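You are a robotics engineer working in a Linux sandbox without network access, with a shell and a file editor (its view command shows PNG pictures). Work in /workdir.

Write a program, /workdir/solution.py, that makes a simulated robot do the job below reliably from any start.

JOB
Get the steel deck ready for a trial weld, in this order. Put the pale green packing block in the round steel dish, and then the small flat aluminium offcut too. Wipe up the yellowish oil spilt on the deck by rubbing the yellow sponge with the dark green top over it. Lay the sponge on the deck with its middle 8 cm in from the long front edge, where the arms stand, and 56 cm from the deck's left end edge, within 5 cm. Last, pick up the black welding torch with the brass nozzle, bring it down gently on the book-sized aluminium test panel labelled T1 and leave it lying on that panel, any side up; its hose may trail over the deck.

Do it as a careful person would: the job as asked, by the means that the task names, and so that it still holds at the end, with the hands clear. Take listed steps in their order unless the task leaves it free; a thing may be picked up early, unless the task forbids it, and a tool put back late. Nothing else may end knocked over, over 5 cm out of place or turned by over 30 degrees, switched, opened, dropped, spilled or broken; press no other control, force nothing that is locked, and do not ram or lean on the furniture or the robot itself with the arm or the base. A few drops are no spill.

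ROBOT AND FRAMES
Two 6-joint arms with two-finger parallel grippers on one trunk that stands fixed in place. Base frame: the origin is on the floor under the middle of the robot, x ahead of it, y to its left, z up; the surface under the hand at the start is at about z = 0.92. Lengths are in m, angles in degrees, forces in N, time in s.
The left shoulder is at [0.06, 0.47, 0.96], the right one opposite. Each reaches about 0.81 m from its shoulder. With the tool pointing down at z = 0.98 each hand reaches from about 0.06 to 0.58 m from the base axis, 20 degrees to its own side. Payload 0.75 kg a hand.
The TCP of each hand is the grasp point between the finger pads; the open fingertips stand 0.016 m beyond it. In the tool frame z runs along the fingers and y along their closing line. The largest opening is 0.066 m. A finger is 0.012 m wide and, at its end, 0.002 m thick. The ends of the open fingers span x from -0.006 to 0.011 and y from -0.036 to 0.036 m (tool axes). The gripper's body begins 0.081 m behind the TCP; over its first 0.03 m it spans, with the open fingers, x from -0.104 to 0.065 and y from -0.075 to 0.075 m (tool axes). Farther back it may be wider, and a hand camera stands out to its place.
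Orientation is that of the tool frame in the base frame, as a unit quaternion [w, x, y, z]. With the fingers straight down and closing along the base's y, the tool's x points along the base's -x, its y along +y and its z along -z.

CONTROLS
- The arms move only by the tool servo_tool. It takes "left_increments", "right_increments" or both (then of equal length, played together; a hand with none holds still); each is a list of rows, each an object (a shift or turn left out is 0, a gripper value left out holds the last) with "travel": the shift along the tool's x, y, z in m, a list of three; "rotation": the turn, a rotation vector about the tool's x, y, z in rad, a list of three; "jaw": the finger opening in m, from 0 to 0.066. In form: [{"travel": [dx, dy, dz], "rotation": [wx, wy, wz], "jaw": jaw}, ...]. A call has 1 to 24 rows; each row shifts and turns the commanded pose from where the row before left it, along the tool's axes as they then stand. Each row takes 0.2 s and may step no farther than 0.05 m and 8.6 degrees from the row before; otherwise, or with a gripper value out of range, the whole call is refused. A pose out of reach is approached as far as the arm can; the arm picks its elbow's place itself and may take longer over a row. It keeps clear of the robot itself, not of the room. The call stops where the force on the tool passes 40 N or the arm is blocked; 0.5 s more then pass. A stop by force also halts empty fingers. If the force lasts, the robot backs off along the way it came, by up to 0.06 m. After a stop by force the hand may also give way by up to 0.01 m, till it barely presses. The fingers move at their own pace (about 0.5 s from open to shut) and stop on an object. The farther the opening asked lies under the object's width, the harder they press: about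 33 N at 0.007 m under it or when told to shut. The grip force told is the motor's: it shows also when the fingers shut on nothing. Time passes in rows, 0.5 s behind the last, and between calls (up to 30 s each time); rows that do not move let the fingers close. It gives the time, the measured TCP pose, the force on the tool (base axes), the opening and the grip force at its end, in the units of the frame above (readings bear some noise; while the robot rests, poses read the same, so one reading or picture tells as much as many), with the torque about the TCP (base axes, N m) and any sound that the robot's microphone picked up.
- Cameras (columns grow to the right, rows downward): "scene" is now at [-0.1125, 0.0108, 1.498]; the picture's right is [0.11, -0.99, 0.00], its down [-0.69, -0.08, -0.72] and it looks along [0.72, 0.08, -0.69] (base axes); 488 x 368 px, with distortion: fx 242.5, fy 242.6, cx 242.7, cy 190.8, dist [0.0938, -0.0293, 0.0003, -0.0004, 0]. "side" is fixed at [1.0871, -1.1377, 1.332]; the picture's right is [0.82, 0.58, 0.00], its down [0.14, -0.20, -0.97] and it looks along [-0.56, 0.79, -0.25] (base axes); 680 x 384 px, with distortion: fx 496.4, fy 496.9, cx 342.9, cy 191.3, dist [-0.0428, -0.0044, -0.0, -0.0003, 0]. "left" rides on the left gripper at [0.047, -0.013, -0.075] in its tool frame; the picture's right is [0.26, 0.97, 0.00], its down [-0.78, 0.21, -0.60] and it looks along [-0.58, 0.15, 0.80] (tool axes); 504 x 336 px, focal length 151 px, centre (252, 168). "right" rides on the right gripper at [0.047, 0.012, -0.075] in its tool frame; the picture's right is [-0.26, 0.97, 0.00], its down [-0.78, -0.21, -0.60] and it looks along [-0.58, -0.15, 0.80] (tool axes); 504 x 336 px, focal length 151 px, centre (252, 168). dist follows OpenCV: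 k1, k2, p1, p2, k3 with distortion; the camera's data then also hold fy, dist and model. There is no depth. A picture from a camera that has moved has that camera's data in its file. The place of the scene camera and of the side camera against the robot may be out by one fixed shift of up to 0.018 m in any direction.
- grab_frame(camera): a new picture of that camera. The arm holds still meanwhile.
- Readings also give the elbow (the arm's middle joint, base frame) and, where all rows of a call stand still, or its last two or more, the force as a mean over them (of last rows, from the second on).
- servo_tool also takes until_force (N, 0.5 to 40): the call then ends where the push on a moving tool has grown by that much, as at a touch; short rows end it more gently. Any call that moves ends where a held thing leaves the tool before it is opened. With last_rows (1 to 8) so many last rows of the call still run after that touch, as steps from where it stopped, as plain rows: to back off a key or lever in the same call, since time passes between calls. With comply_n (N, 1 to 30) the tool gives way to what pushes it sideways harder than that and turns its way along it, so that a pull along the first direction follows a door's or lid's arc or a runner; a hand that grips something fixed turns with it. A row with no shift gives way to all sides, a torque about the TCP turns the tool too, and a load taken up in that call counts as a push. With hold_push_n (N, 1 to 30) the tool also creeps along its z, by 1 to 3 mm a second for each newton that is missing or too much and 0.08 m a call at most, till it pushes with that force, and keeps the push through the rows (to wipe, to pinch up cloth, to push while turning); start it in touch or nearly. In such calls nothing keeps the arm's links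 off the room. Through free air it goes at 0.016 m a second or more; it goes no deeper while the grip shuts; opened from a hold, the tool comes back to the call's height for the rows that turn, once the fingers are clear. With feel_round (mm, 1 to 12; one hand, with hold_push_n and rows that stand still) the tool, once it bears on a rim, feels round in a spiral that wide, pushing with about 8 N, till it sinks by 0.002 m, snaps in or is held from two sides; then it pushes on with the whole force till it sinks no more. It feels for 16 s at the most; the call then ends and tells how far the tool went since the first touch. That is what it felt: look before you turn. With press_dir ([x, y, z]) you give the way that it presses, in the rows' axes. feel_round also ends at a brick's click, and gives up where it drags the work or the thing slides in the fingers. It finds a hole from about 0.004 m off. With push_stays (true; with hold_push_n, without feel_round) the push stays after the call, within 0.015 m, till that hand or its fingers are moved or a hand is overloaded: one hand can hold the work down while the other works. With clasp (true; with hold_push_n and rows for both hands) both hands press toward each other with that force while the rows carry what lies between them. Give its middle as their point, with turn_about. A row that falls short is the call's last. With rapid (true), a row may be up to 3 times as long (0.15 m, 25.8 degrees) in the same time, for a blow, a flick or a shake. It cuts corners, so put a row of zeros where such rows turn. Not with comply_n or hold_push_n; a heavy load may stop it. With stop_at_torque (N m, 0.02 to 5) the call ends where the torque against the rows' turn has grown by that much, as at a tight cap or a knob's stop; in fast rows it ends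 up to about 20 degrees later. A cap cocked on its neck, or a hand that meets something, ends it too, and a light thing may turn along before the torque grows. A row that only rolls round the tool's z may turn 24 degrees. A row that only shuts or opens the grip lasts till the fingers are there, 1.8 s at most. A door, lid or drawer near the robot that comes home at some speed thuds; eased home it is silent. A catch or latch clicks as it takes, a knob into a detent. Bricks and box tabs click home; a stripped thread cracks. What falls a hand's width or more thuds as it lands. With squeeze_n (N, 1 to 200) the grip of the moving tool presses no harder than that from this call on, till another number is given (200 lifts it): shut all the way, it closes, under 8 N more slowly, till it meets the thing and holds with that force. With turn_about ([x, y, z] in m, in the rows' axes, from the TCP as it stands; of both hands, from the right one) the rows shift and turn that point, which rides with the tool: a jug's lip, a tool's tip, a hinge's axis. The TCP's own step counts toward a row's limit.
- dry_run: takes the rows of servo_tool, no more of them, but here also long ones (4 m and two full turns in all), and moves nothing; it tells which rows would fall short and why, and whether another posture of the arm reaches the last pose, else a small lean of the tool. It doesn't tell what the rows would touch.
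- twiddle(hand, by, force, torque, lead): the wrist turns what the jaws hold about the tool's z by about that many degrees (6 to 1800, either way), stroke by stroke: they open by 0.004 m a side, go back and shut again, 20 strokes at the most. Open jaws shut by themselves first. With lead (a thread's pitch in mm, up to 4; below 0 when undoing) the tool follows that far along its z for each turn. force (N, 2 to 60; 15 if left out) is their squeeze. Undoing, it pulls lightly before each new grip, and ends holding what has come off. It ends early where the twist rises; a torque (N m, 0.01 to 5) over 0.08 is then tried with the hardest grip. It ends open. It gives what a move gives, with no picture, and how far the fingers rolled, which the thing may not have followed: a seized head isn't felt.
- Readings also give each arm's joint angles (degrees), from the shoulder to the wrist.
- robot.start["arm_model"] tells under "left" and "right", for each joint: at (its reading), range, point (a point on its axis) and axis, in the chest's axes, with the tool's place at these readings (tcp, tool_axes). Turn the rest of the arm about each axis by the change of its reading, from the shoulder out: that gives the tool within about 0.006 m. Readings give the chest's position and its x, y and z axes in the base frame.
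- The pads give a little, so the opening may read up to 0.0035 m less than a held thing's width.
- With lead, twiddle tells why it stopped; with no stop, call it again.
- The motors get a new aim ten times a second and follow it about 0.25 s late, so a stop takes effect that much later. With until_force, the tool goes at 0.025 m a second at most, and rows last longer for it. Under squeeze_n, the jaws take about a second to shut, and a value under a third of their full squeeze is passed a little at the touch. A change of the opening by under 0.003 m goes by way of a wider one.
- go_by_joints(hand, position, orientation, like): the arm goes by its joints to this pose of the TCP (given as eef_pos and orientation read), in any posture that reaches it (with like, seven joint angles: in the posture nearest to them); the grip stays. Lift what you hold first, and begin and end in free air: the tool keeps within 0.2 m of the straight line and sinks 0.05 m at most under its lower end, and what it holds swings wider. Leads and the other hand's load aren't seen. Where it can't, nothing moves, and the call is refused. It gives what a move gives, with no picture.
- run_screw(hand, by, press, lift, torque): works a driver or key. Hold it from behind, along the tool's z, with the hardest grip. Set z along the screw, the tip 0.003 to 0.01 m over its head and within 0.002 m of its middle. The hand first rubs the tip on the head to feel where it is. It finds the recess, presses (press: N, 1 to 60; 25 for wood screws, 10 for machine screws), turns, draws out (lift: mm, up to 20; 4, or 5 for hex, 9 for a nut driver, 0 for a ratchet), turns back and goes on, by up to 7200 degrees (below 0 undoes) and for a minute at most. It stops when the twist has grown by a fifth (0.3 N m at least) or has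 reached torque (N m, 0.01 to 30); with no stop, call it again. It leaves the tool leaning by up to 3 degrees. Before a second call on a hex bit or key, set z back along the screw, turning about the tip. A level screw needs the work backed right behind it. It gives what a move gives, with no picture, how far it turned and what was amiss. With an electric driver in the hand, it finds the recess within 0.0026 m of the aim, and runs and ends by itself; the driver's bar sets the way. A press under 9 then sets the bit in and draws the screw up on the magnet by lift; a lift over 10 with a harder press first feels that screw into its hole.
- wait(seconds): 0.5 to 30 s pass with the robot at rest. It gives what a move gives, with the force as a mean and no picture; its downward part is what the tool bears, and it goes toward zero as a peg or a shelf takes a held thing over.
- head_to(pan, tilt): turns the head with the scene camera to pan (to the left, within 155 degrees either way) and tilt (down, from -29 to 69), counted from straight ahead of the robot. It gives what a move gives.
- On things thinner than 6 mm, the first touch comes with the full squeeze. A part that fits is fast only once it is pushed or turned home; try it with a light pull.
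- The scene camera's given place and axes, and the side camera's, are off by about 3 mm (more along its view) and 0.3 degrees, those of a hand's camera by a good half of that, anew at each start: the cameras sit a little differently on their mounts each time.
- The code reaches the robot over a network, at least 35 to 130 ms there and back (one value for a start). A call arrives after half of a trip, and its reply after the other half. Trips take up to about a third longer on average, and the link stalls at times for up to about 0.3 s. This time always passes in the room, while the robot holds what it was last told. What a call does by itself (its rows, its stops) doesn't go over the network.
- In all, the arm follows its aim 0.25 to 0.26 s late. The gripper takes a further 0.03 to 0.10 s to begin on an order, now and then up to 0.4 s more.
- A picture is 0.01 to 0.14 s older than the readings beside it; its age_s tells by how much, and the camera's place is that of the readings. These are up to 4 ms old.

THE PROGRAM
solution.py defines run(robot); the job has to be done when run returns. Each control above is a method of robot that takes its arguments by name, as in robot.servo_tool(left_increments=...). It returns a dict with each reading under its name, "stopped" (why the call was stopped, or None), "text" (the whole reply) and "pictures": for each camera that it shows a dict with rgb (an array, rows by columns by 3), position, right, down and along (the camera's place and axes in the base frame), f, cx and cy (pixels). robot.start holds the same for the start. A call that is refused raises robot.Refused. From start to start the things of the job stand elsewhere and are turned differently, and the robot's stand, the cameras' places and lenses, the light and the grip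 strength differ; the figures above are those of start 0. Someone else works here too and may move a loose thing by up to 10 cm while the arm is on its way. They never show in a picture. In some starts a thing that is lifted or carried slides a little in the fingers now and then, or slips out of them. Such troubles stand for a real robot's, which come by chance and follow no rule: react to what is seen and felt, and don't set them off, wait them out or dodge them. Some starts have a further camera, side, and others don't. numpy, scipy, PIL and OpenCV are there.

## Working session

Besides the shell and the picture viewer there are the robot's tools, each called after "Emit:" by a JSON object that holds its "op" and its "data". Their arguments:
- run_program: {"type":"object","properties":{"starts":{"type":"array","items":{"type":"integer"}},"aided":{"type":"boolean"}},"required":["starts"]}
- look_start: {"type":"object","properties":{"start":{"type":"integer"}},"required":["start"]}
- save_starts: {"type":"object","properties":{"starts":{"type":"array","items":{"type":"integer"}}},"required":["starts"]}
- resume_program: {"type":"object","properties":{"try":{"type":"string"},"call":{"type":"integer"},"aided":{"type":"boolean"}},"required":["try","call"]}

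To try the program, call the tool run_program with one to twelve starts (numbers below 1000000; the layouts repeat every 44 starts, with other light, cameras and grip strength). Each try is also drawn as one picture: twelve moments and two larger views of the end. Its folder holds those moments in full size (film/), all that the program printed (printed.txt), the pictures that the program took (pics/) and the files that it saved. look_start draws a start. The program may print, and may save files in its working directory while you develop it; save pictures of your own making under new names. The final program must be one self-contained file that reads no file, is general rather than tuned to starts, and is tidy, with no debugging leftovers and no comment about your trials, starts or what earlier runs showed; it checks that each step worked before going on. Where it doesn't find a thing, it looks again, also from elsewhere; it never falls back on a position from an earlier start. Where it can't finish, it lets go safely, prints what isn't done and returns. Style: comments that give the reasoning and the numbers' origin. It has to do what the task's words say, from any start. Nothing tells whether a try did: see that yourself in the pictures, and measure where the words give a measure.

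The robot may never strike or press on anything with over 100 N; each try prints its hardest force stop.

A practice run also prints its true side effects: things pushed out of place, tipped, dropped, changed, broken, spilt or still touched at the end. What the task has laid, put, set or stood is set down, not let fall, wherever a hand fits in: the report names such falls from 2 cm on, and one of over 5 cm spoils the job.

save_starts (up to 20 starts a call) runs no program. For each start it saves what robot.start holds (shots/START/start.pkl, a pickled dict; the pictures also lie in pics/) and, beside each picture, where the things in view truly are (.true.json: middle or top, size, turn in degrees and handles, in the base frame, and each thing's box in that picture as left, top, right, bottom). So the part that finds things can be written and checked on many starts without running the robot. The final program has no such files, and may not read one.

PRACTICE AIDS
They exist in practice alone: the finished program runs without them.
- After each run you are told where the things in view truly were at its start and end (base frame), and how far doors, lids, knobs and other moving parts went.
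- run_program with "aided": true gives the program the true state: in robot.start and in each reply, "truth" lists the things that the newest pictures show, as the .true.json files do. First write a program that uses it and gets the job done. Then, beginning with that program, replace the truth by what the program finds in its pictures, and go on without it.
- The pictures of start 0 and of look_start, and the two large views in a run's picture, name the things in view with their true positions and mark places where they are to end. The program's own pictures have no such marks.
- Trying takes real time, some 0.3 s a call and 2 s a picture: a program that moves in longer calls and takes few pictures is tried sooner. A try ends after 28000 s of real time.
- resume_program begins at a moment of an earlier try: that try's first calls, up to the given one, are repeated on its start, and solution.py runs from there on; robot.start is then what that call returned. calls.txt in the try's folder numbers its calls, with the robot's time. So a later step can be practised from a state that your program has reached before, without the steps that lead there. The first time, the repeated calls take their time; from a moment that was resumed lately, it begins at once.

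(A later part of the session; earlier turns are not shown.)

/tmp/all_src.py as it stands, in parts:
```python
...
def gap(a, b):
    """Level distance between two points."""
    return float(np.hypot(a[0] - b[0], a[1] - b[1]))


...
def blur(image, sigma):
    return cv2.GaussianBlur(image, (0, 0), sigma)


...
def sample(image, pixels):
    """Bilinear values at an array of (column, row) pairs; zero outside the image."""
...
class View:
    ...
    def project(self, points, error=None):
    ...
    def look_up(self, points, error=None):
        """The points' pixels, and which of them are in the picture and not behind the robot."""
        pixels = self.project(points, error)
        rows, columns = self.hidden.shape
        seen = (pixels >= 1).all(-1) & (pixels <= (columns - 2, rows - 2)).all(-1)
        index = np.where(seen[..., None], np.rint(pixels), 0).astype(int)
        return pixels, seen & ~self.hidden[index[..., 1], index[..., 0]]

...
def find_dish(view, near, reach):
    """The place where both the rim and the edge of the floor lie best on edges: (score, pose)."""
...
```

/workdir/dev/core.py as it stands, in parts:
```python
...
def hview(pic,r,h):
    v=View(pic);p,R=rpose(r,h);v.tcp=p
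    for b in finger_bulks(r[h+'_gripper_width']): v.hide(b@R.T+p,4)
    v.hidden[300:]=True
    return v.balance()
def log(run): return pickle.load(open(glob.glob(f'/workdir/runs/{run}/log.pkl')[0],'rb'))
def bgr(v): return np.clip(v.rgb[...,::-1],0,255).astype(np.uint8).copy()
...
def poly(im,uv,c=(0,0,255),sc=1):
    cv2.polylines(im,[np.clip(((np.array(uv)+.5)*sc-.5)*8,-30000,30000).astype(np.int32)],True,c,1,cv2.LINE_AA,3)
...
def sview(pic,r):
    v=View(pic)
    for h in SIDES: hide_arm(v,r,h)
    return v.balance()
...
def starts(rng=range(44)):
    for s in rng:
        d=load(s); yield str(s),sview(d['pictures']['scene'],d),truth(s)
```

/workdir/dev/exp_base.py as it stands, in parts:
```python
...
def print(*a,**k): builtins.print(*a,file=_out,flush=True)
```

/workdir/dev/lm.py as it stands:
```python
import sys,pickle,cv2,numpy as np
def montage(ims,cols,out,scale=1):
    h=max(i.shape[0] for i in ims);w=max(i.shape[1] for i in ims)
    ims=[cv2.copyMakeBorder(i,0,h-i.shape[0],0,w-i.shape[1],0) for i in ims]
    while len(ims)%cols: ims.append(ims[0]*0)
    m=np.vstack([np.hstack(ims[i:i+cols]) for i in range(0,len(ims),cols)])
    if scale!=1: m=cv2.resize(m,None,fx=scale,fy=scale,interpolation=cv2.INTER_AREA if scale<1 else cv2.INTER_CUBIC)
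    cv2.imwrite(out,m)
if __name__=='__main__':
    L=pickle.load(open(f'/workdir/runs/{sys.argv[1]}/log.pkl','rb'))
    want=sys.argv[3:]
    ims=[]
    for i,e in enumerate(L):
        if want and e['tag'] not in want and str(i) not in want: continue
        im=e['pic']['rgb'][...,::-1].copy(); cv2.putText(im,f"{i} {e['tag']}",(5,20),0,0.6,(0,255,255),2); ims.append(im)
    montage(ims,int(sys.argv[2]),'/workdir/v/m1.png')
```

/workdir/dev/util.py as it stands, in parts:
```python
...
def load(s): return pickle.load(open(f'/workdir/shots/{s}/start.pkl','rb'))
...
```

View /workdir/runs/010_start4/film.png

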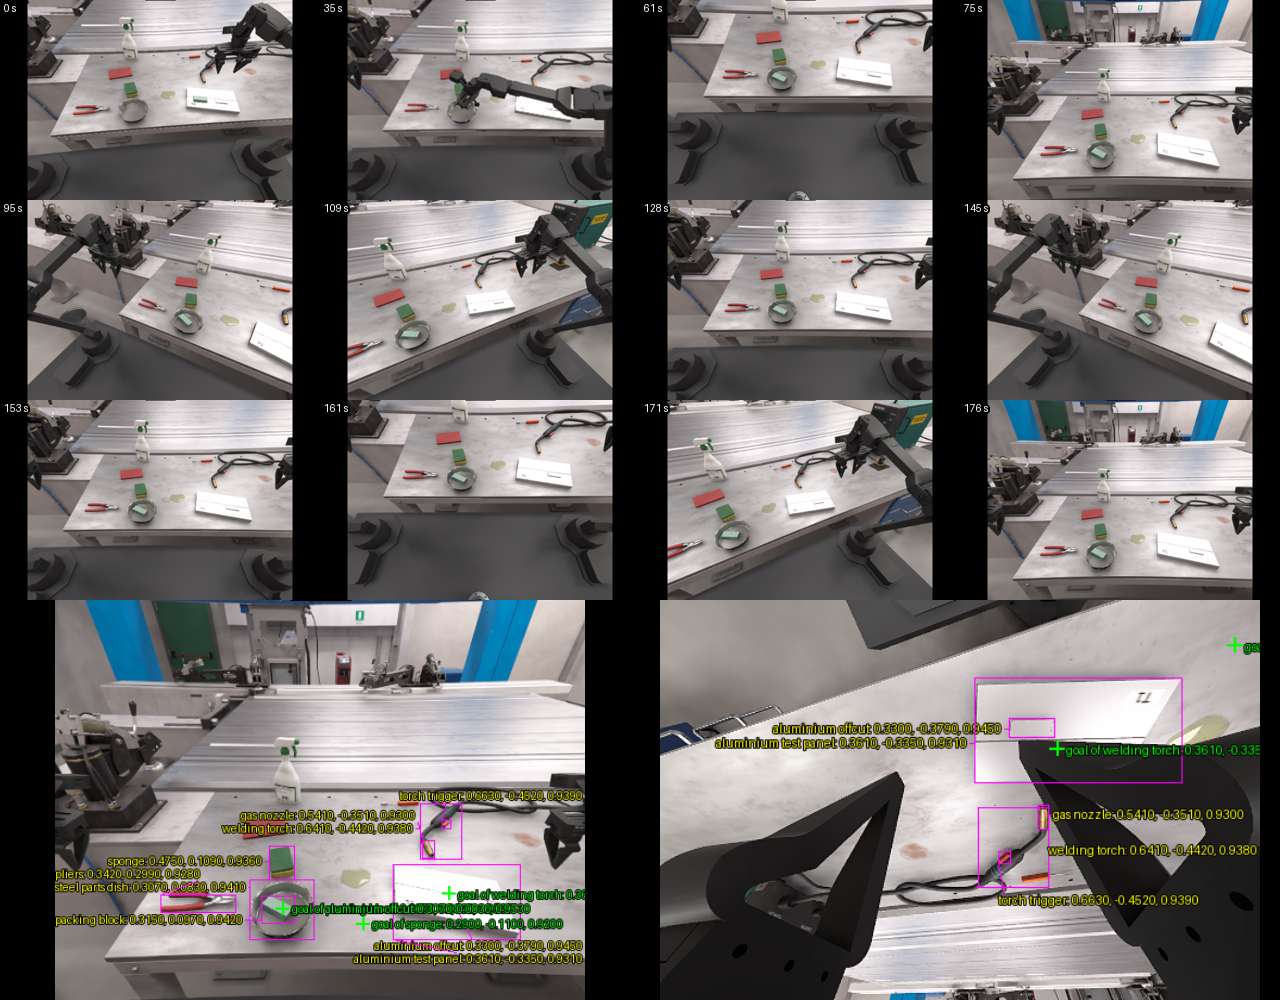

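```bash
cd /workdir && python3 - <<'E'
import pickle,cv2,sys
sys.path.insert(0,'dev')
from lm import montage
L=pickle.load(open('runs/010_start4/log.pkl','rb'))
a=[cv2.resize(L[i]['pic']['rgb'][...,::-1],None,fx=1.3,fy=1.3) for i in (3,5)]
c=L[6]['pic']['rgb'][...,::-1][150:260,130:260]
a.append(cv2.resize(c,None,fx=4,fy=4,interpolation=cv2.INTER_CUBIC))
montage(a,2,'v/m1.png')
print(L[6]['truth']['packing block'],L[6]['truth']['steel parts dish'])
print(L[5]['truth']['packing block'])
E
grep -v "^  #\|      " runs/010_start42/out.txt | cut -c1-200 | head -150
```

```text
{'name': 'packing block', 'centre': [0.315, 0.097, 0.942], 'size': [0.072, 0.04, 0.016], 'yaw': -119.0, 'tilt': 0, 'foot_top_z': [0.934, 0.95]} {'name': 'steel parts dish', 'centre': [0.307, 0.083, 0.941], 'size': [0.15, 0.146, 0.042], 'yaw': 160.0, 'tilt': 0, 'foot_top_z': [0.92, 0.962]}
{'name': 'packing block', 'centre': [0.315, 0.097, 0.942], 'size': [0.072, 0.04, 0.016], 'yaw': -119.0, 'tilt': 0, 'foot_top_z': [0.934, 0.95]}
> put_in_dish block
> survey corner panel dish block
   known panelP(0.336,-0.267,0.920,-72 w150) dishP(0.359,0.257,0.920,0) blockP(0.303,-0.217,0.942,109 w40) spongeP(0.620,0.179,0.920,53 w60) torchP(0.705,-0.317,0.920,-48 w36) nozzleP(0.555,-0.205,0.9
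   truth packing block[0.295, -0.214, 0.95]-72.0 steel parts dish[0.357, 0.258, 0.941]-90.0 aluminium offcut[0.329, -0.319, 0.945]-72.0 sponge[0.609, 0.179, 0.936] steel deck[0.57, -0.15, 0.92]-90.0 w
> take block .
> sight right block
< sight P(0.288,-0.212,0.942,110 w40)
> close_in right G(block right p0 r0 o0) 1.9
> sight right block
< sight P(0.293,-0.209,0.942,109 w40)
< take G(block right p0 r0 o0)
> stage G(block right p0 r0 o0) (0.072,0.04,0.016) left [0.359 0.257 0.92 ]
> carry G(block right p0 r0 o0) P(0.280,-0.020,0.920,90 w40)
> set_down G(block right p0 r0 o0) P(0.280,-0.020,0.920,90 w40)
< put_in_dish False
> put_in_dish block
> survey corner panel dish block
   known panelP(0.327,-0.264,0.920,-72 w150) dishP(0.344,0.260,0.920,0) spongeP(0.604,0.183,0.920,53 w60) torchP(0.689,-0.313,0.920,-48 w36) nozzleP(0.540,-0.201,0.920,-0 w22) blockP(0.275,-0.019,0.92
   truth packing block[0.283, -0.023, 0.928]-91.0 steel parts dish[0.357, 0.258, 0.941]-90.0 aluminium offcut[0.331, -0.318, 0.945]-73.0 sponge[0.609, 0.179, 0.936] steel deck[0.57, -0.15, 0.92]-90.0 
> take block .
> sight left block
< sight P(0.286,-0.024,0.920,93 w40)
> close_in left G(block left p10 r0 o0) -1.582
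> sight left block
< sight P(0.383,-0.084,0.920,18 w40)
<! close_in lost sight of the block
<! take lost sight of the block
<! put_in_dish lost sight of the block
> let_go
> put_in_dish block
> survey corner panel dish block
   known panelP(0.330,-0.267,0.920,-72 w150) dishP(0.350,0.257,0.920,0) spongeP(0.610,0.181,0.920,53 w60) torchP(0.695,-0.316,0.920,-48 w36) nozzleP(0.544,-0.203,0.920,-0 w22) blockP(0.357,-0.065,0.92
   truth packing block[0.359, -0.066, 0.928]-92.0 steel parts dish[0.357, 0.258, 0.941]-90.0 aluminium offcut[0.331, -0.318, 0.945]-73.0 sponge[0.609, 0.179, 0.936] steel deck[0.57, -0.15, 0.92]-90.0 
> take block .
> sight left block
< sight P(0.363,-0.066,0.920,92 w40)
> close_in left G(block left p30 r0 o0) -1.596
> sight left block
< sight P(0.360,-0.067,0.920,92 w40)
< take G(block left p30 r0 o0)
> carry G(block left p30 r0 o0) P(0.340,0.245,0.922,-40 w40)
> sight left dish
< sight P(0.356,0.253,0.920,0)
> set_down G(block left p30 r0 o0) P(0.346,0.241,0.922,-40 w40)
> sight left block
< sight P(0.340,0.255,0.920,137 w40)
< put_in_dish True
> put_in_dish offcut
> survey corner panel dish block
   known panelP(0.336,-0.270,0.920,-72 w150) dishP(0.356,0.257,0.920,0) spongeP(0.616,0.179,0.920,53 w60) torchP(0.701,-0.317,0.920,-48 w36) nozzleP(0.550,-0.205,0.920,-0 w22) blockP(0.367,0.245,0.920
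   truth packing block[0.352, 0.239, 0.942]-43.0 steel parts dish[0.357, 0.257, 0.941]-90.0 aluminium offcut[0.331, -0.318, 0.945]-73.0 sponge[0.609, 0.179, 0.936] steel deck[0.57, -0.15, 0.92]-90.0 w
> search_offcut
> sight right offcut [ 0.336 -0.27   0.92 ]
< sight P(0.325,-0.307,0.942,-72 w24)
> take offcut .
> sight right offcut
< sight P(0.325,-0.310,0.942,-72 w24)
> close_in right G(offcut right p0 r0 o0) 1.885
> sight right offcut
< sight P(0.325,-0.311,0.942,-72 w24)
< take G(offcut right p0 r0 o0)
> stage G(offcut right p0 r0 o0) (0.06,0.024,0.006) left [0.356 0.257 0.92 ]
> carry G(offcut right p0 r0 o0) P(0.280,-0.020,0.920,105 w24)
> set_down G(offcut right p0 r0 o0) P(0.280,-0.020,0.920,105 w24)
< put_in_dish False
> put_in_dish offcut
> survey corner panel dish block
   known panelP(0.336,-0.267,0.920,-72 w150) dishP(0.356,0.257,0.920,0) spongeP(0.616,0.179,0.920,53 w60) torchP(0.701,-0.317,0.920,-48 w36) nozzleP(0.550,-0.205,0.920,-0 w22) blockP(0.367,0.245,0.920
   truth packing block[0.352, 0.239, 0.942]-43.0 steel parts dish[0.357, 0.257, 0.941]-90.0 aluminium offcut[0.283, -0.023, 0.923]-75.0 sponge[0.609, 0.179, 0.936] steel deck[0.57, -0.15, 0.92]-90.0 w
> take offcut .
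> sight right offcut
< sight P(0.277,-0.021,0.920,-75 w24)
> close_in right G(offcut right p5 r0 o0) 1.833
> sight right offcut
< sight P(0.278,-0.022,0.920,-75 w24)
< take G(offcut right p5 r0 o0)
> stage G(offcut right p5 r0 o0) (0.06,0.024,0.006) left [0.356 0.257 0.92 ]
> carry G(offcut right p5 r0 o0) P(0.280,-0.020,0.920,90 w24)
> set_down G(offcut right p5 r0 o0) P(0.280,-0.020,0.920,90 w24)
< put_in_dish False
> put_in_dish offcut
> survey corner panel dish block
   known panelP(0.336,-0.267,0.920,-72 w150) dishP(0.356,0.257,0.920,0) spongeP(0.616,0.179,0.920,53 w60) torchP(0.701,-0.318,0.920,-48 w36) nozzleP(0.551,-0.205,0.920,-0 w22) blockP(0.367,0.245,0.920
   truth packing block[0.352, 0.239, 0.942]-43.0 steel parts dish[0.357, 0.257, 0.941]-90.0 aluminium offcut[0.285, -0.019, 0.923]-91.0 sponge[0.609, 0.179, 0.936] steel deck[0.57, -0.15, 0.92]-90.0 w
> take offcut .
> sight right offcut
< sight P(0.279,-0.018,0.920,-90 w24)
> close_in right G(offcut right p5 r0 o0) 1.571
> sight right offcut
< sight P(0.280,-0.020,0.920,-90 w24)
< take G(offcut right p5 r0 o0)
> stage G(offcut right p5 r0 o0) (0.06,0.024,0.006) left [0.356 0.257 0.92 ]
> carry G(offcut right p5 r0 o0) P(0.280,-0.020,0.920,90 w24)
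> set_down G(offcut right p5 r0 o0) P(0.280,-0.020,0.920,90 w24)
< put_in_dish False
> put_in_dish offcut
> survey corner panel dish block
   known panelP(0.336,-0.267,0.920,-72 w150) dishP(0.356,0.257,0.920,0) spongeP(0.615,0.179,0.920,53 w60) torchP(0.701,-0.317,0.920,-48 w36) nozzleP(0.550,-0.205,0.920,0 w22) blockP(0.367,0.245,0.920,
   truth packing block[0.352, 0.239, 0.942]-43.0 steel parts dish[0.357, 0.257, 0.941]-90.0 aluminium offcut[0.286, -0.018, 0.923]-91.0 sponge[0.609, 0.179, 0.936] steel deck[0.57, -0.15, 0.92]-90.0 w
> take offcut .
> sight right offcut
< sight P(0.279,-0.017,0.920,-90 w24)
> close_in right G(offcut right p5 r0 o0) 1.571
> sight right offcut
< sight P(0.280,-0.017,0.920,-90 w24)
< take G(offcut right p5 r0 o0)
> stage G(offcut right p5 r0 o0) (0.06,0.024,0.006) left [0.356 0.257 0.92 ]
> carry G(offcut right p5 r0 o0) P(0.280,-0.020,0.920,90 w24)
> set_down G(offcut right p5 r0 o0) P(0.280,-0.020,0.920,90 w24)
< put_in_dish False
> put_in_dish offcut
> survey corner panel dish block
   known panelP(0.336,-0.267,0.920,-72 w150) dishP(0.356,0.257,0.920,0) spongeP(0.616,0.179,0.920,53 w60) torchP(0.701,-0.317,0.920,-48 w36) nozzleP(0.550,-0.205,0.920,-0 w22) blockP(0.367,0.245,0.920
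   truth packing block[0.352, 0.239, 0.942]-43.0 steel parts dish[0.357, 0.257, 0.941]-90.0 aluminium offcut[0.286, -0.018, 0.923]-91.0 sponge[0.609, 0.179, 0.936] steel deck[0.57, -0.15, 0.92]-90.0 w
> take offcut .
> sight right offcut
< sight P(0.278,-0.018,0.920,-90 w24)
> close_in right G(offcut right p5 r0 o0) 1.571
> sight right offcut
< sight P(0.280,-0.018,0.920,-90 w24)
< take G(offcut right p5 r0 o0)
> stage G(offcut right p5 r0 o0) (0.06,0.024,0.006) left [0.356 0.257 0.92 ]
> carry G(offcut right p5 r0 o0) P(0.280,-0.020,0.920,90 w24)
> set_down G(offcut right p5 r0 o0) P(0.280,-0.020,0.920,90 w24)
< put_in_dish False
> put_in_dish offcut
> survey corner panel dish block
   known panelP(0.336,-0.267,0.920,-72 w150) dishP(0.356,0.257,0.920,0) spongeP(0.616,0.179,0.920,53 w60) torchP(0.701,-0.317,0.920,-48 w36) nozzleP(0.550,-0.205,0.920,-0 w22) blockP(0.367,0.245,0.920
   truth packing block[0.352, 0.239, 0.942]-43.0 steel parts dish[0.357, 0.257, 0.941]-90.0 aluminium offcut[0.287, -0.018, 0.923]-91.0 sponge[0.609, 0.179, 0.936] steel deck[0.57, -0.15, 0.92]-90.0 w
> take offcut .
> sight right offcut
< sight P(0.279,-0.017,0.920,-90 w24)
> close_in right G(offcut right p5 r0 o0) 1.571
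> sight right offcut
< sight P(0.280,-0.018,0.920,-90 w24)
< take G(offcut right p5 r0 o0)
> stage G(offcut right p5 r0 o0) (0.06,0.024,0.006) left [0.356 0.257 0.92 ]
> carry G(offcut right p5 r0 o0) P(0.280,-0.020,0.920,90 w24)
> set_down G(offcut right p5 r0 o0) P(0.280,-0.020,0.920,90 w24)
< put_in_dish False
> put_in_dish offcut
> survey corner panel dish block
   known panelP(0.336,-0.267,0.920,-72 w150) dishP(0.356,0.257,0.920,0) spongeP(0.616,0.179,0.920,53 w60) torchP(0.700,-0.317,0.920,-48 w36) nozzleP(0.551,-0.205,0.920,-0 w22) blockP(0.367,0.244,0.920
   truth packing block[0.352, 0.239, 0.942]-43.0 steel parts dish[0.357, 0.257, 0.941]-90.0 aluminium offcut[0.287, -0.018, 0.923]-91.0 sponge[0.609, 0.179, 0.936] steel deck[0.57, -0.15, 0.92]-90.0 w
> take offcut .
> sight right offcut
< sight P(0.279,-0.018,0.920,-90 w24)
> close_in right G(offcut right p5 r0 o0) 1.571
> sight right offcut
< sight P(0.281,-0.019,0.920,-90 w24)
```

View /workdir/v/m1.png

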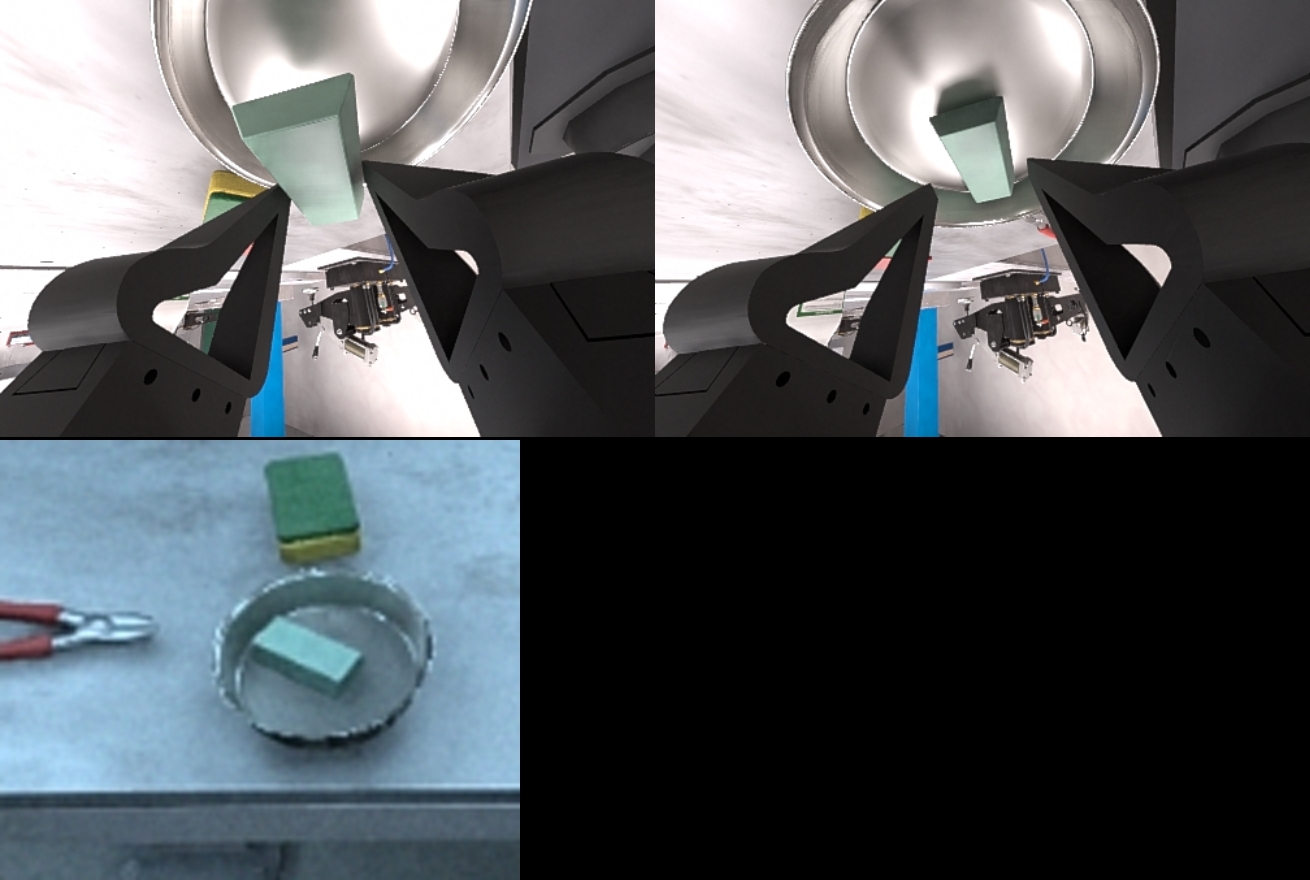

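```bash
cd /workdir && cat dev/core.py && python3 - <<'E'
import pickle,cv2,sys
sys.path.insert(0,'dev')
from core import *
L=pickle.load(open('runs/010_start42/log.pkl','rb'))
for i,e in enumerate(L[:16]): print(i,e['tag'],e['cam'])
E
```

```text
import glob,pickle,sys,json
_src=''.join(open(f).read() for f in sorted(glob.glob('/workdir/src/p*.py')))
open('/tmp/all_src.py','w').write(_src)
exec(compile(_src,'/tmp/all_src.py','exec'))
from lm import montage
from util import load,truth
np.set_printoptions(precision=3,suppress=True,linewidth=200)
def rpose(r,h):
    q=r[h+'_orientation']; return np.array(r[h+'_eef_pos']),Rotation.from_quat([q[1],q[2],q[3],q[0]]).as_matrix()
def hview(pic,r,h):
    v=View(pic);p,R=rpose(r,h);v.tcp=p
    for b in finger_bulks(r[h+'_gripper_width']): v.hide(b@R.T+p,4)
    v.hidden[300:]=True
    return v.balance()
def log(run): return pickle.load(open(glob.glob(f'/workdir/runs/{run}/log.pkl')[0],'rb'))
def bgr(v): return np.clip(v.rgb[...,::-1],0,255).astype(np.uint8).copy()
def dots(im,uv,c=(0,0,255),sc=1,r=1):
    for u,w in np.reshape(uv,(-1,2)):
        if abs(u)<3000 and abs(w)<3000: cv2.circle(im,(int(((u+.5)*sc-.5)*8),int(((w+.5)*sc-.5)*8)),int(8*r),c,-1,cv2.LINE_AA,3)
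def poly(im,uv,c=(0,0,255),sc=1):
    cv2.polylines(im,[np.clip(((np.array(uv)+.5)*sc-.5)*8,-30000,30000).astype(np.int32)],True,c,1,cv2.LINE_AA,3)
def hide_arm(v,r,h):
    p,R=rpose(r,h);cube=np.array([(x,y,z) for x in(-1,1) for y in(-1,1) for z in(-1,1)])
    ch=[SHOULDER[h],np.array(r[h+'_elbow']),p-.2*R[:,2]]
    for a,b in zip(ch,ch[1:]): v.hide(np.vstack([a+.035*cube,b+.035*cube]),1)
    v.hide(np.vstack([cube*(.065,.08,.06)+(-.02,0,-.14),cube*(.01,.04,0)+(0,0,.016)])@R.T+p,1)
def sview(pic,r):
    v=View(pic)
    for h in SIDES: hide_arm(v,r,h)
    return v.balance()
def scenes(pat='*',tags=None):
    for f in sorted(glob.glob(f'/workdir/runs/{pat}/log.pkl')):
        for i,e in enumerate(pickle.load(open(f,'rb'))):
            if e['cam']=='scene' and (tags is None or e['tag'] in tags): yield f.split('/')[-2]+f':{i}',sview(e['pic'],e['r']),e['truth']
def starts(rng=range(44)):
    for s in rng:
        d=load(s); yield str(s),sview(d['pictures']['scene'],d),truth(s)
0 survey:corner scene
1 sight:block right
2 sight:block right
3 survey:corner scene
4 sight:block left
5 sight:block left
6 survey:corner scene
7 sight:block left
8 sight:block left
9 put_in:block left
10 sight:block left
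11 survey:corner scene
12 sight:offcut right
13 sight:offcut right
14 sight:offcut right
15 survey:corner scene
```

```bash
cd /workdir && cat > dev/t23.py <<'E'
from core import *
ims=[]
for run,idx in(('010_start4',(3,5,6)),('010_start42',(9,10,11))):
    L=log(run)
    for i in idx:
        e=L[i]
        v=sview(e['pic'],e['r']) if e['cam']=='scene' else hview(e['pic'],e['r'],e['cam'])
        g=v.green/np.maximum(v.value,.3)
        a=bgr(v); b=cv2.applyColorMap(np.uint8(np.clip(g/0.25*255,0,255)),cv2.COLORMAP_JET); c=cv2.applyColorMap(np.uint8(np.clip(v.green/0.25*255,0,255)),cv2.COLORMAP_JET)
        if e['cam']=='scene':
            u,w=v.project(np.array(e['truth']['steel parts dish']['centre'])).astype(int)
            row=[cv2.resize(x[w-35:w+35,u-50:u+50],(400,280),interpolation=cv2.INTER_NEAREST) for x in(a,b,c)]
        else: row=[x[:230,50:450] for x in (a,b,c)]
        ims+=row
montage(ims,3,'/workdir/v/m1.png')
E
cd dev && python3 t23.py
```

```text
(no output)
```

View /workdir/v/m1.png

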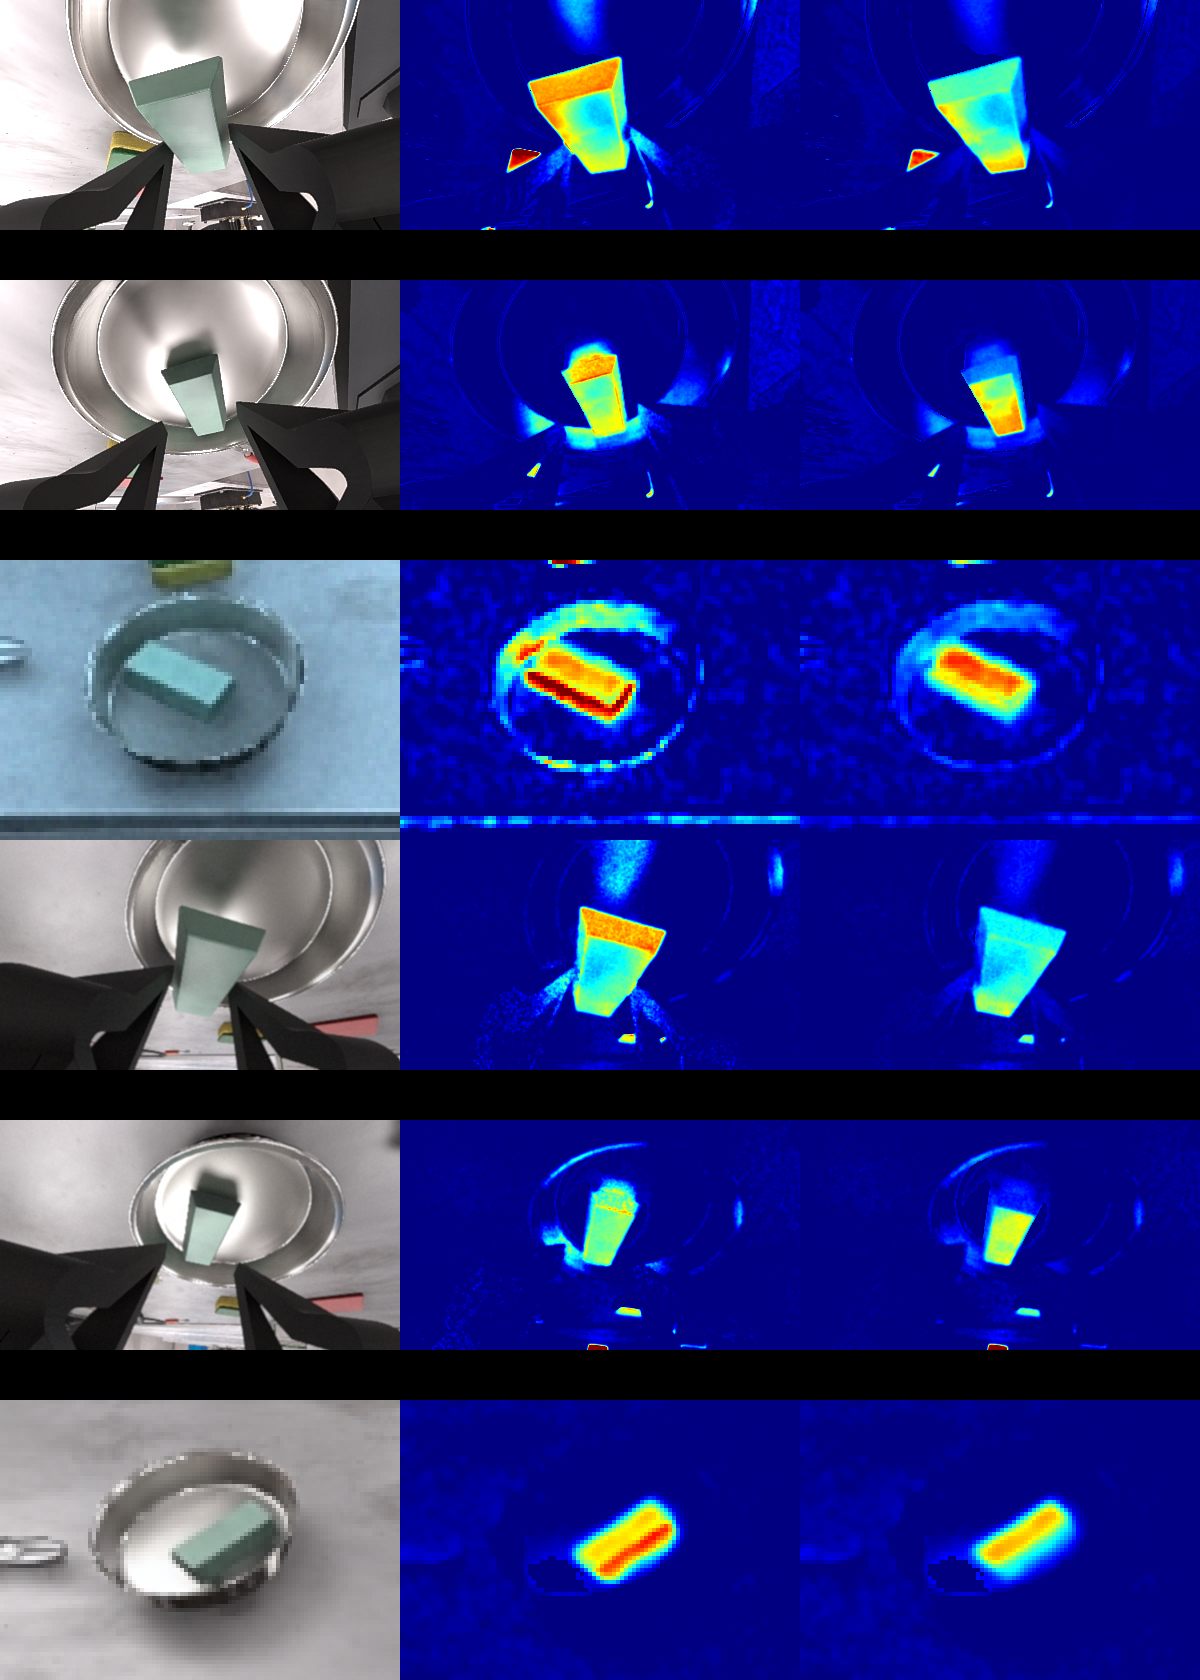

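```bash
cd /workdir && cat > dev/t24.py <<'E'
from core import *
from scipy.optimize import minimize
A=np.linspace(0,2*np.pi,180,endpoint=False)
def ring(c,r,z): return np.c_[c[0]+r*np.cos(A),c[1]+r*np.sin(A),np.full(len(A),z)]
def G(v):
    s=blur(np.log(np.maximum(v.light,.05)),.7); return np.dstack([cv2.Sobel(s,-1,1,0)/8,cv2.Sobel(s,-1,0,1)/8])
def sc(v,g,P,err=None):
    px,seen=v.look_up(P,err); t=np.roll(px,-1,0)-np.roll(px,1,0); n=t[:,::-1]*(1,-1); n/=np.linalg.norm(n,axis=1,keepdims=True)
    gg=sample(g,px); a=np.abs((gg*n).sum(1)); b=np.abs((gg*n[:,::-1]*(1,-1)).sum(1))
    return (a/(a+2*b+.03))[seen].mean()
rs=np.arange(.050,.072,.002); zs=np.arange(.920,.9441,.003)
T=0
for s,v,t in starts():
    d=t['steel parts dish']['centre']; g=G(v)
    if v.look_up(ring(d,.072,.962))[1].mean()<.95: continue
    best=max((sc(v,g,ring((d[0]+x,d[1]+y),.073,.962)),x,y) for x in np.arange(-.024,.0241,.002) for y in np.arange(-.02,.0201,.002))
    c=(d[0]+best[1],d[1]+best[2])
    T=T+np.array([[sc(v,g,ring(c,r,z)) for r in rs] for z in zs])
print(rs); 
for z,row in zip(zs,T): print(round(z,3),row.round(1))
ims=[]
for run,i in(('010_start4',5),('010_start4',3),('010_start42',9),('010_start42',10)):
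    e=log(run)[i]; v=hview(e['pic'],e['r'],e['cam']); d=e['truth']['steel parts dish']['centre']
    im=cv2.resize(bgr(v),None,fx=1.3,fy=1.3)
    for r,z,c in((.074,.962,(0,0,255)),(.062,.922,(255,0,0)),(.058,.934,(0,200,0))): poly(im,v.project(ring(d,r,z)),c,1.3)
    ims.append(im[:320])
montage(ims,2,'/workdir/v/m1.png')
E
cd dev && python3 t24.py
```

```text
[0.05  0.052 0.054 0.056 0.058 0.06  0.062 0.064 0.066 0.068 0.07 ]
0.92 [14.8 15.4 16.2 17.2 18.1 18.6 18.6 18.1 17.7 17.7 17.7]
0.923 [15.2 15.3 15.9 16.8 18.1 19.  19.2 18.8 18.2 18.1 18.5]
0.926 [16.  15.8 15.7 16.6 17.8 19.2 19.8 19.4 19.  19.1 19.3]
0.929 [16.5 16.4 16.2 16.6 18.  19.2 20.  20.1 20.3 20.2 20. ]
0.932 [16.4 16.6 16.9 17.9 18.9 19.3 19.9 20.8 21.3 21.1 20.2]
0.935 [15.8 16.3 17.7 19.6 20.3 20.1 20.  20.9 21.4 21.  19.8]
0.938 [14.5 16.1 18.4 20.7 21.9 21.8 21.2 20.3 20.4 19.7 18. ]
0.941 [13.5 15.9 18.7 21.1 22.9 23.4 22.3 20.5 17.9 16.6 16.2]
0.944 [13.1 15.4 18.1 21.3 23.1 23.7 22.7 20.  16.3 13.7 15.2]
```

View /workdir/v/m1.png

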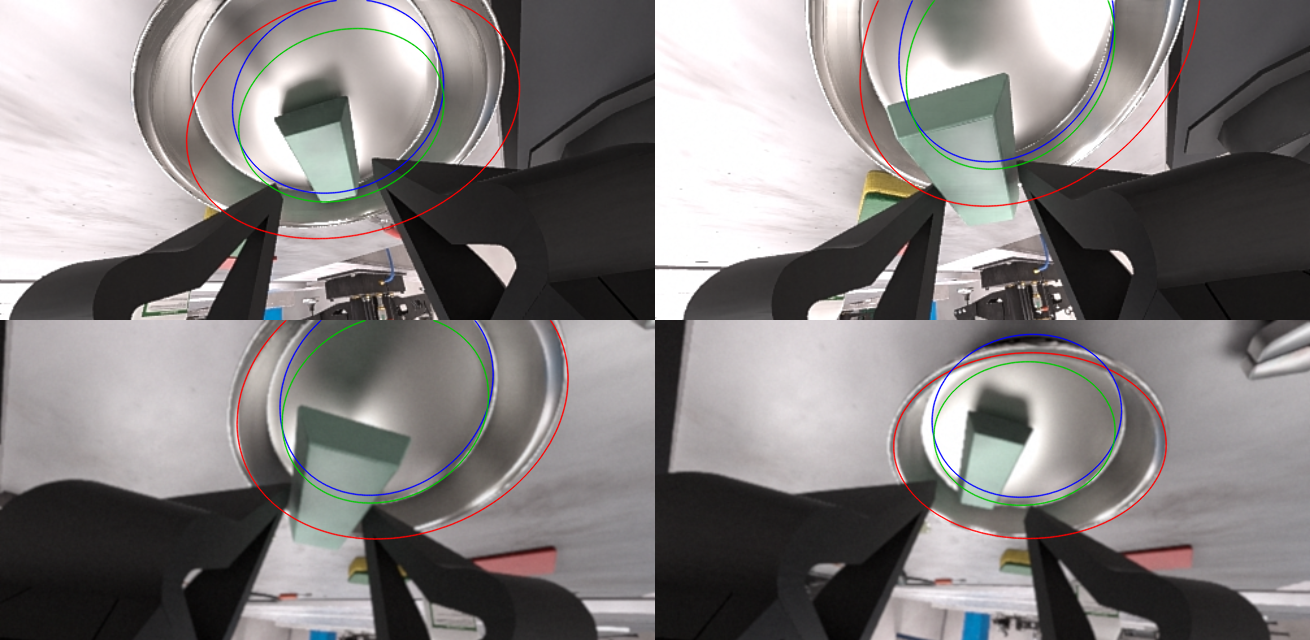

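```bash
cd /workdir && cat > dev/t25.py <<'E'
import core
from core import *
H=[]
import os
for f in sorted(glob.glob('/workdir/runs/*/log.pkl')):
    for i,e in enumerate(pickle.load(open(f,'rb'))):
        if e['cam']=='scene' or 'steel parts dish' not in e['truth']: continue
        v=hview(e['pic'],e['r'],e['cam']); d=np.array(e['truth']['steel parts dish']['centre'])
        if gap(d,v.tcp)<.09: H.append((f.split('/')[-2]+f':{i}',v,d))
S=[(s,v,np.array(t['steel parts dish']['centre'])) for s,v,t in starts(range(0,44,2))]
for R,r,z in((.072,.062,.922),(.072,.064,.934),(.073,.063,.934),(.073,.065,.934),(.074,.064,.934)):
    core.DISH_RIM_RADIUS,core.DISH_FLOOR_RADIUS,core.DISH_FLOOR_Z=R,r,z
    a=[(find_dish(v,(.5,0),.75),d) for s,v,d in S]
    print(R,r,z,'head',np.sort([x[0][0] for x in a])[[0,1,2,10]].round(2),'err',np.sort([gap(x[0][1].point,x[1]) for x in a])[[10,-2,-1]].round(3))
    print('   hand',[(n[4:],round(q[0],2),int(1000*gap(q[1].point,d))) for n,v,d in H for q in [find_dish(v,d,.13)]])
E
cd dev && python3 t25.py
```

```text
0.072 0.062 0.922 head [0.45 0.47 0.48 0.52] err [0.008 0.012 0.015]
   hand [('start19:14', 0.54, 12), ('start19:15', 0.56, 9), ('start4:14', 0.56, 2), ('start4:15', 0.62, 4), ('start9:14', 0.56, 14), ('start9:15', 0.59, 11), ('start4:3', 0.39, 22), ('start4:5', 0.42, 14), ('start42:9', 0.4, 6), ('start42:10', 0.42, 10)]
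0.072 0.064 0.934 head [0.45 0.49 0.5  0.52] err [0.007 0.013 0.031]
   hand [('start19:14', 0.5, 8), ('start19:15', 0.53, 7), ('start4:14', 0.49, 3), ('start4:15', 0.54, 3), ('start9:14', 0.49, 13), ('start9:15', 0.51, 12), ('start4:3', 0.39, 88), ('start4:5', 0.45, 11), ('start42:9', 0.47, 4), ('start42:10', 0.52, 2)]
0.073 0.063 0.934 head [0.46 0.49 0.49 0.51] err [0.007 0.025 0.031]
   hand [('start19:14', 0.53, 8), ('start19:15', 0.55, 8), ('start4:14', 0.52, 3), ('start4:15', 0.57, 3), ('start9:14', 0.51, 15), ('start9:15', 0.54, 12), ('start4:3', 0.39, 89), ('start4:5', 0.46, 13), ('start42:9', 0.48, 5), ('start42:10', 0.53, 3)]
0.073 0.065 0.934 head [0.44 0.49 0.49 0.53] err [0.007 0.012 0.012]
   hand [('start19:14', 0.49, 8), ('start19:15', 0.51, 4), ('start4:14', 0.46, 2), ('start4:15', 0.51, 2), ('start9:14', 0.46, 14), ('start9:15', 0.48, 12), ('start4:3', 0.38, 89), ('start4:5', 0.45, 11), ('start42:9', 0.44, 5), ('start42:10', 0.51, 3)]
0.074 0.064 0.934 head [0.45 0.48 0.48 0.52] err [0.008 0.012 0.032]
   hand [('start19:14', 0.52, 8), ('start19:15', 0.56, 7), ('start4:14', 0.48, 3), ('start4:15', 0.53, 3), ('start9:14', 0.49, 14), ('start9:15', 0.48, 12), ('start4:3', 0.38, 89), ('start4:5', 0.45, 12), ('start42:9', 0.46, 4), ('start42:10', 0.53, 3)]
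```

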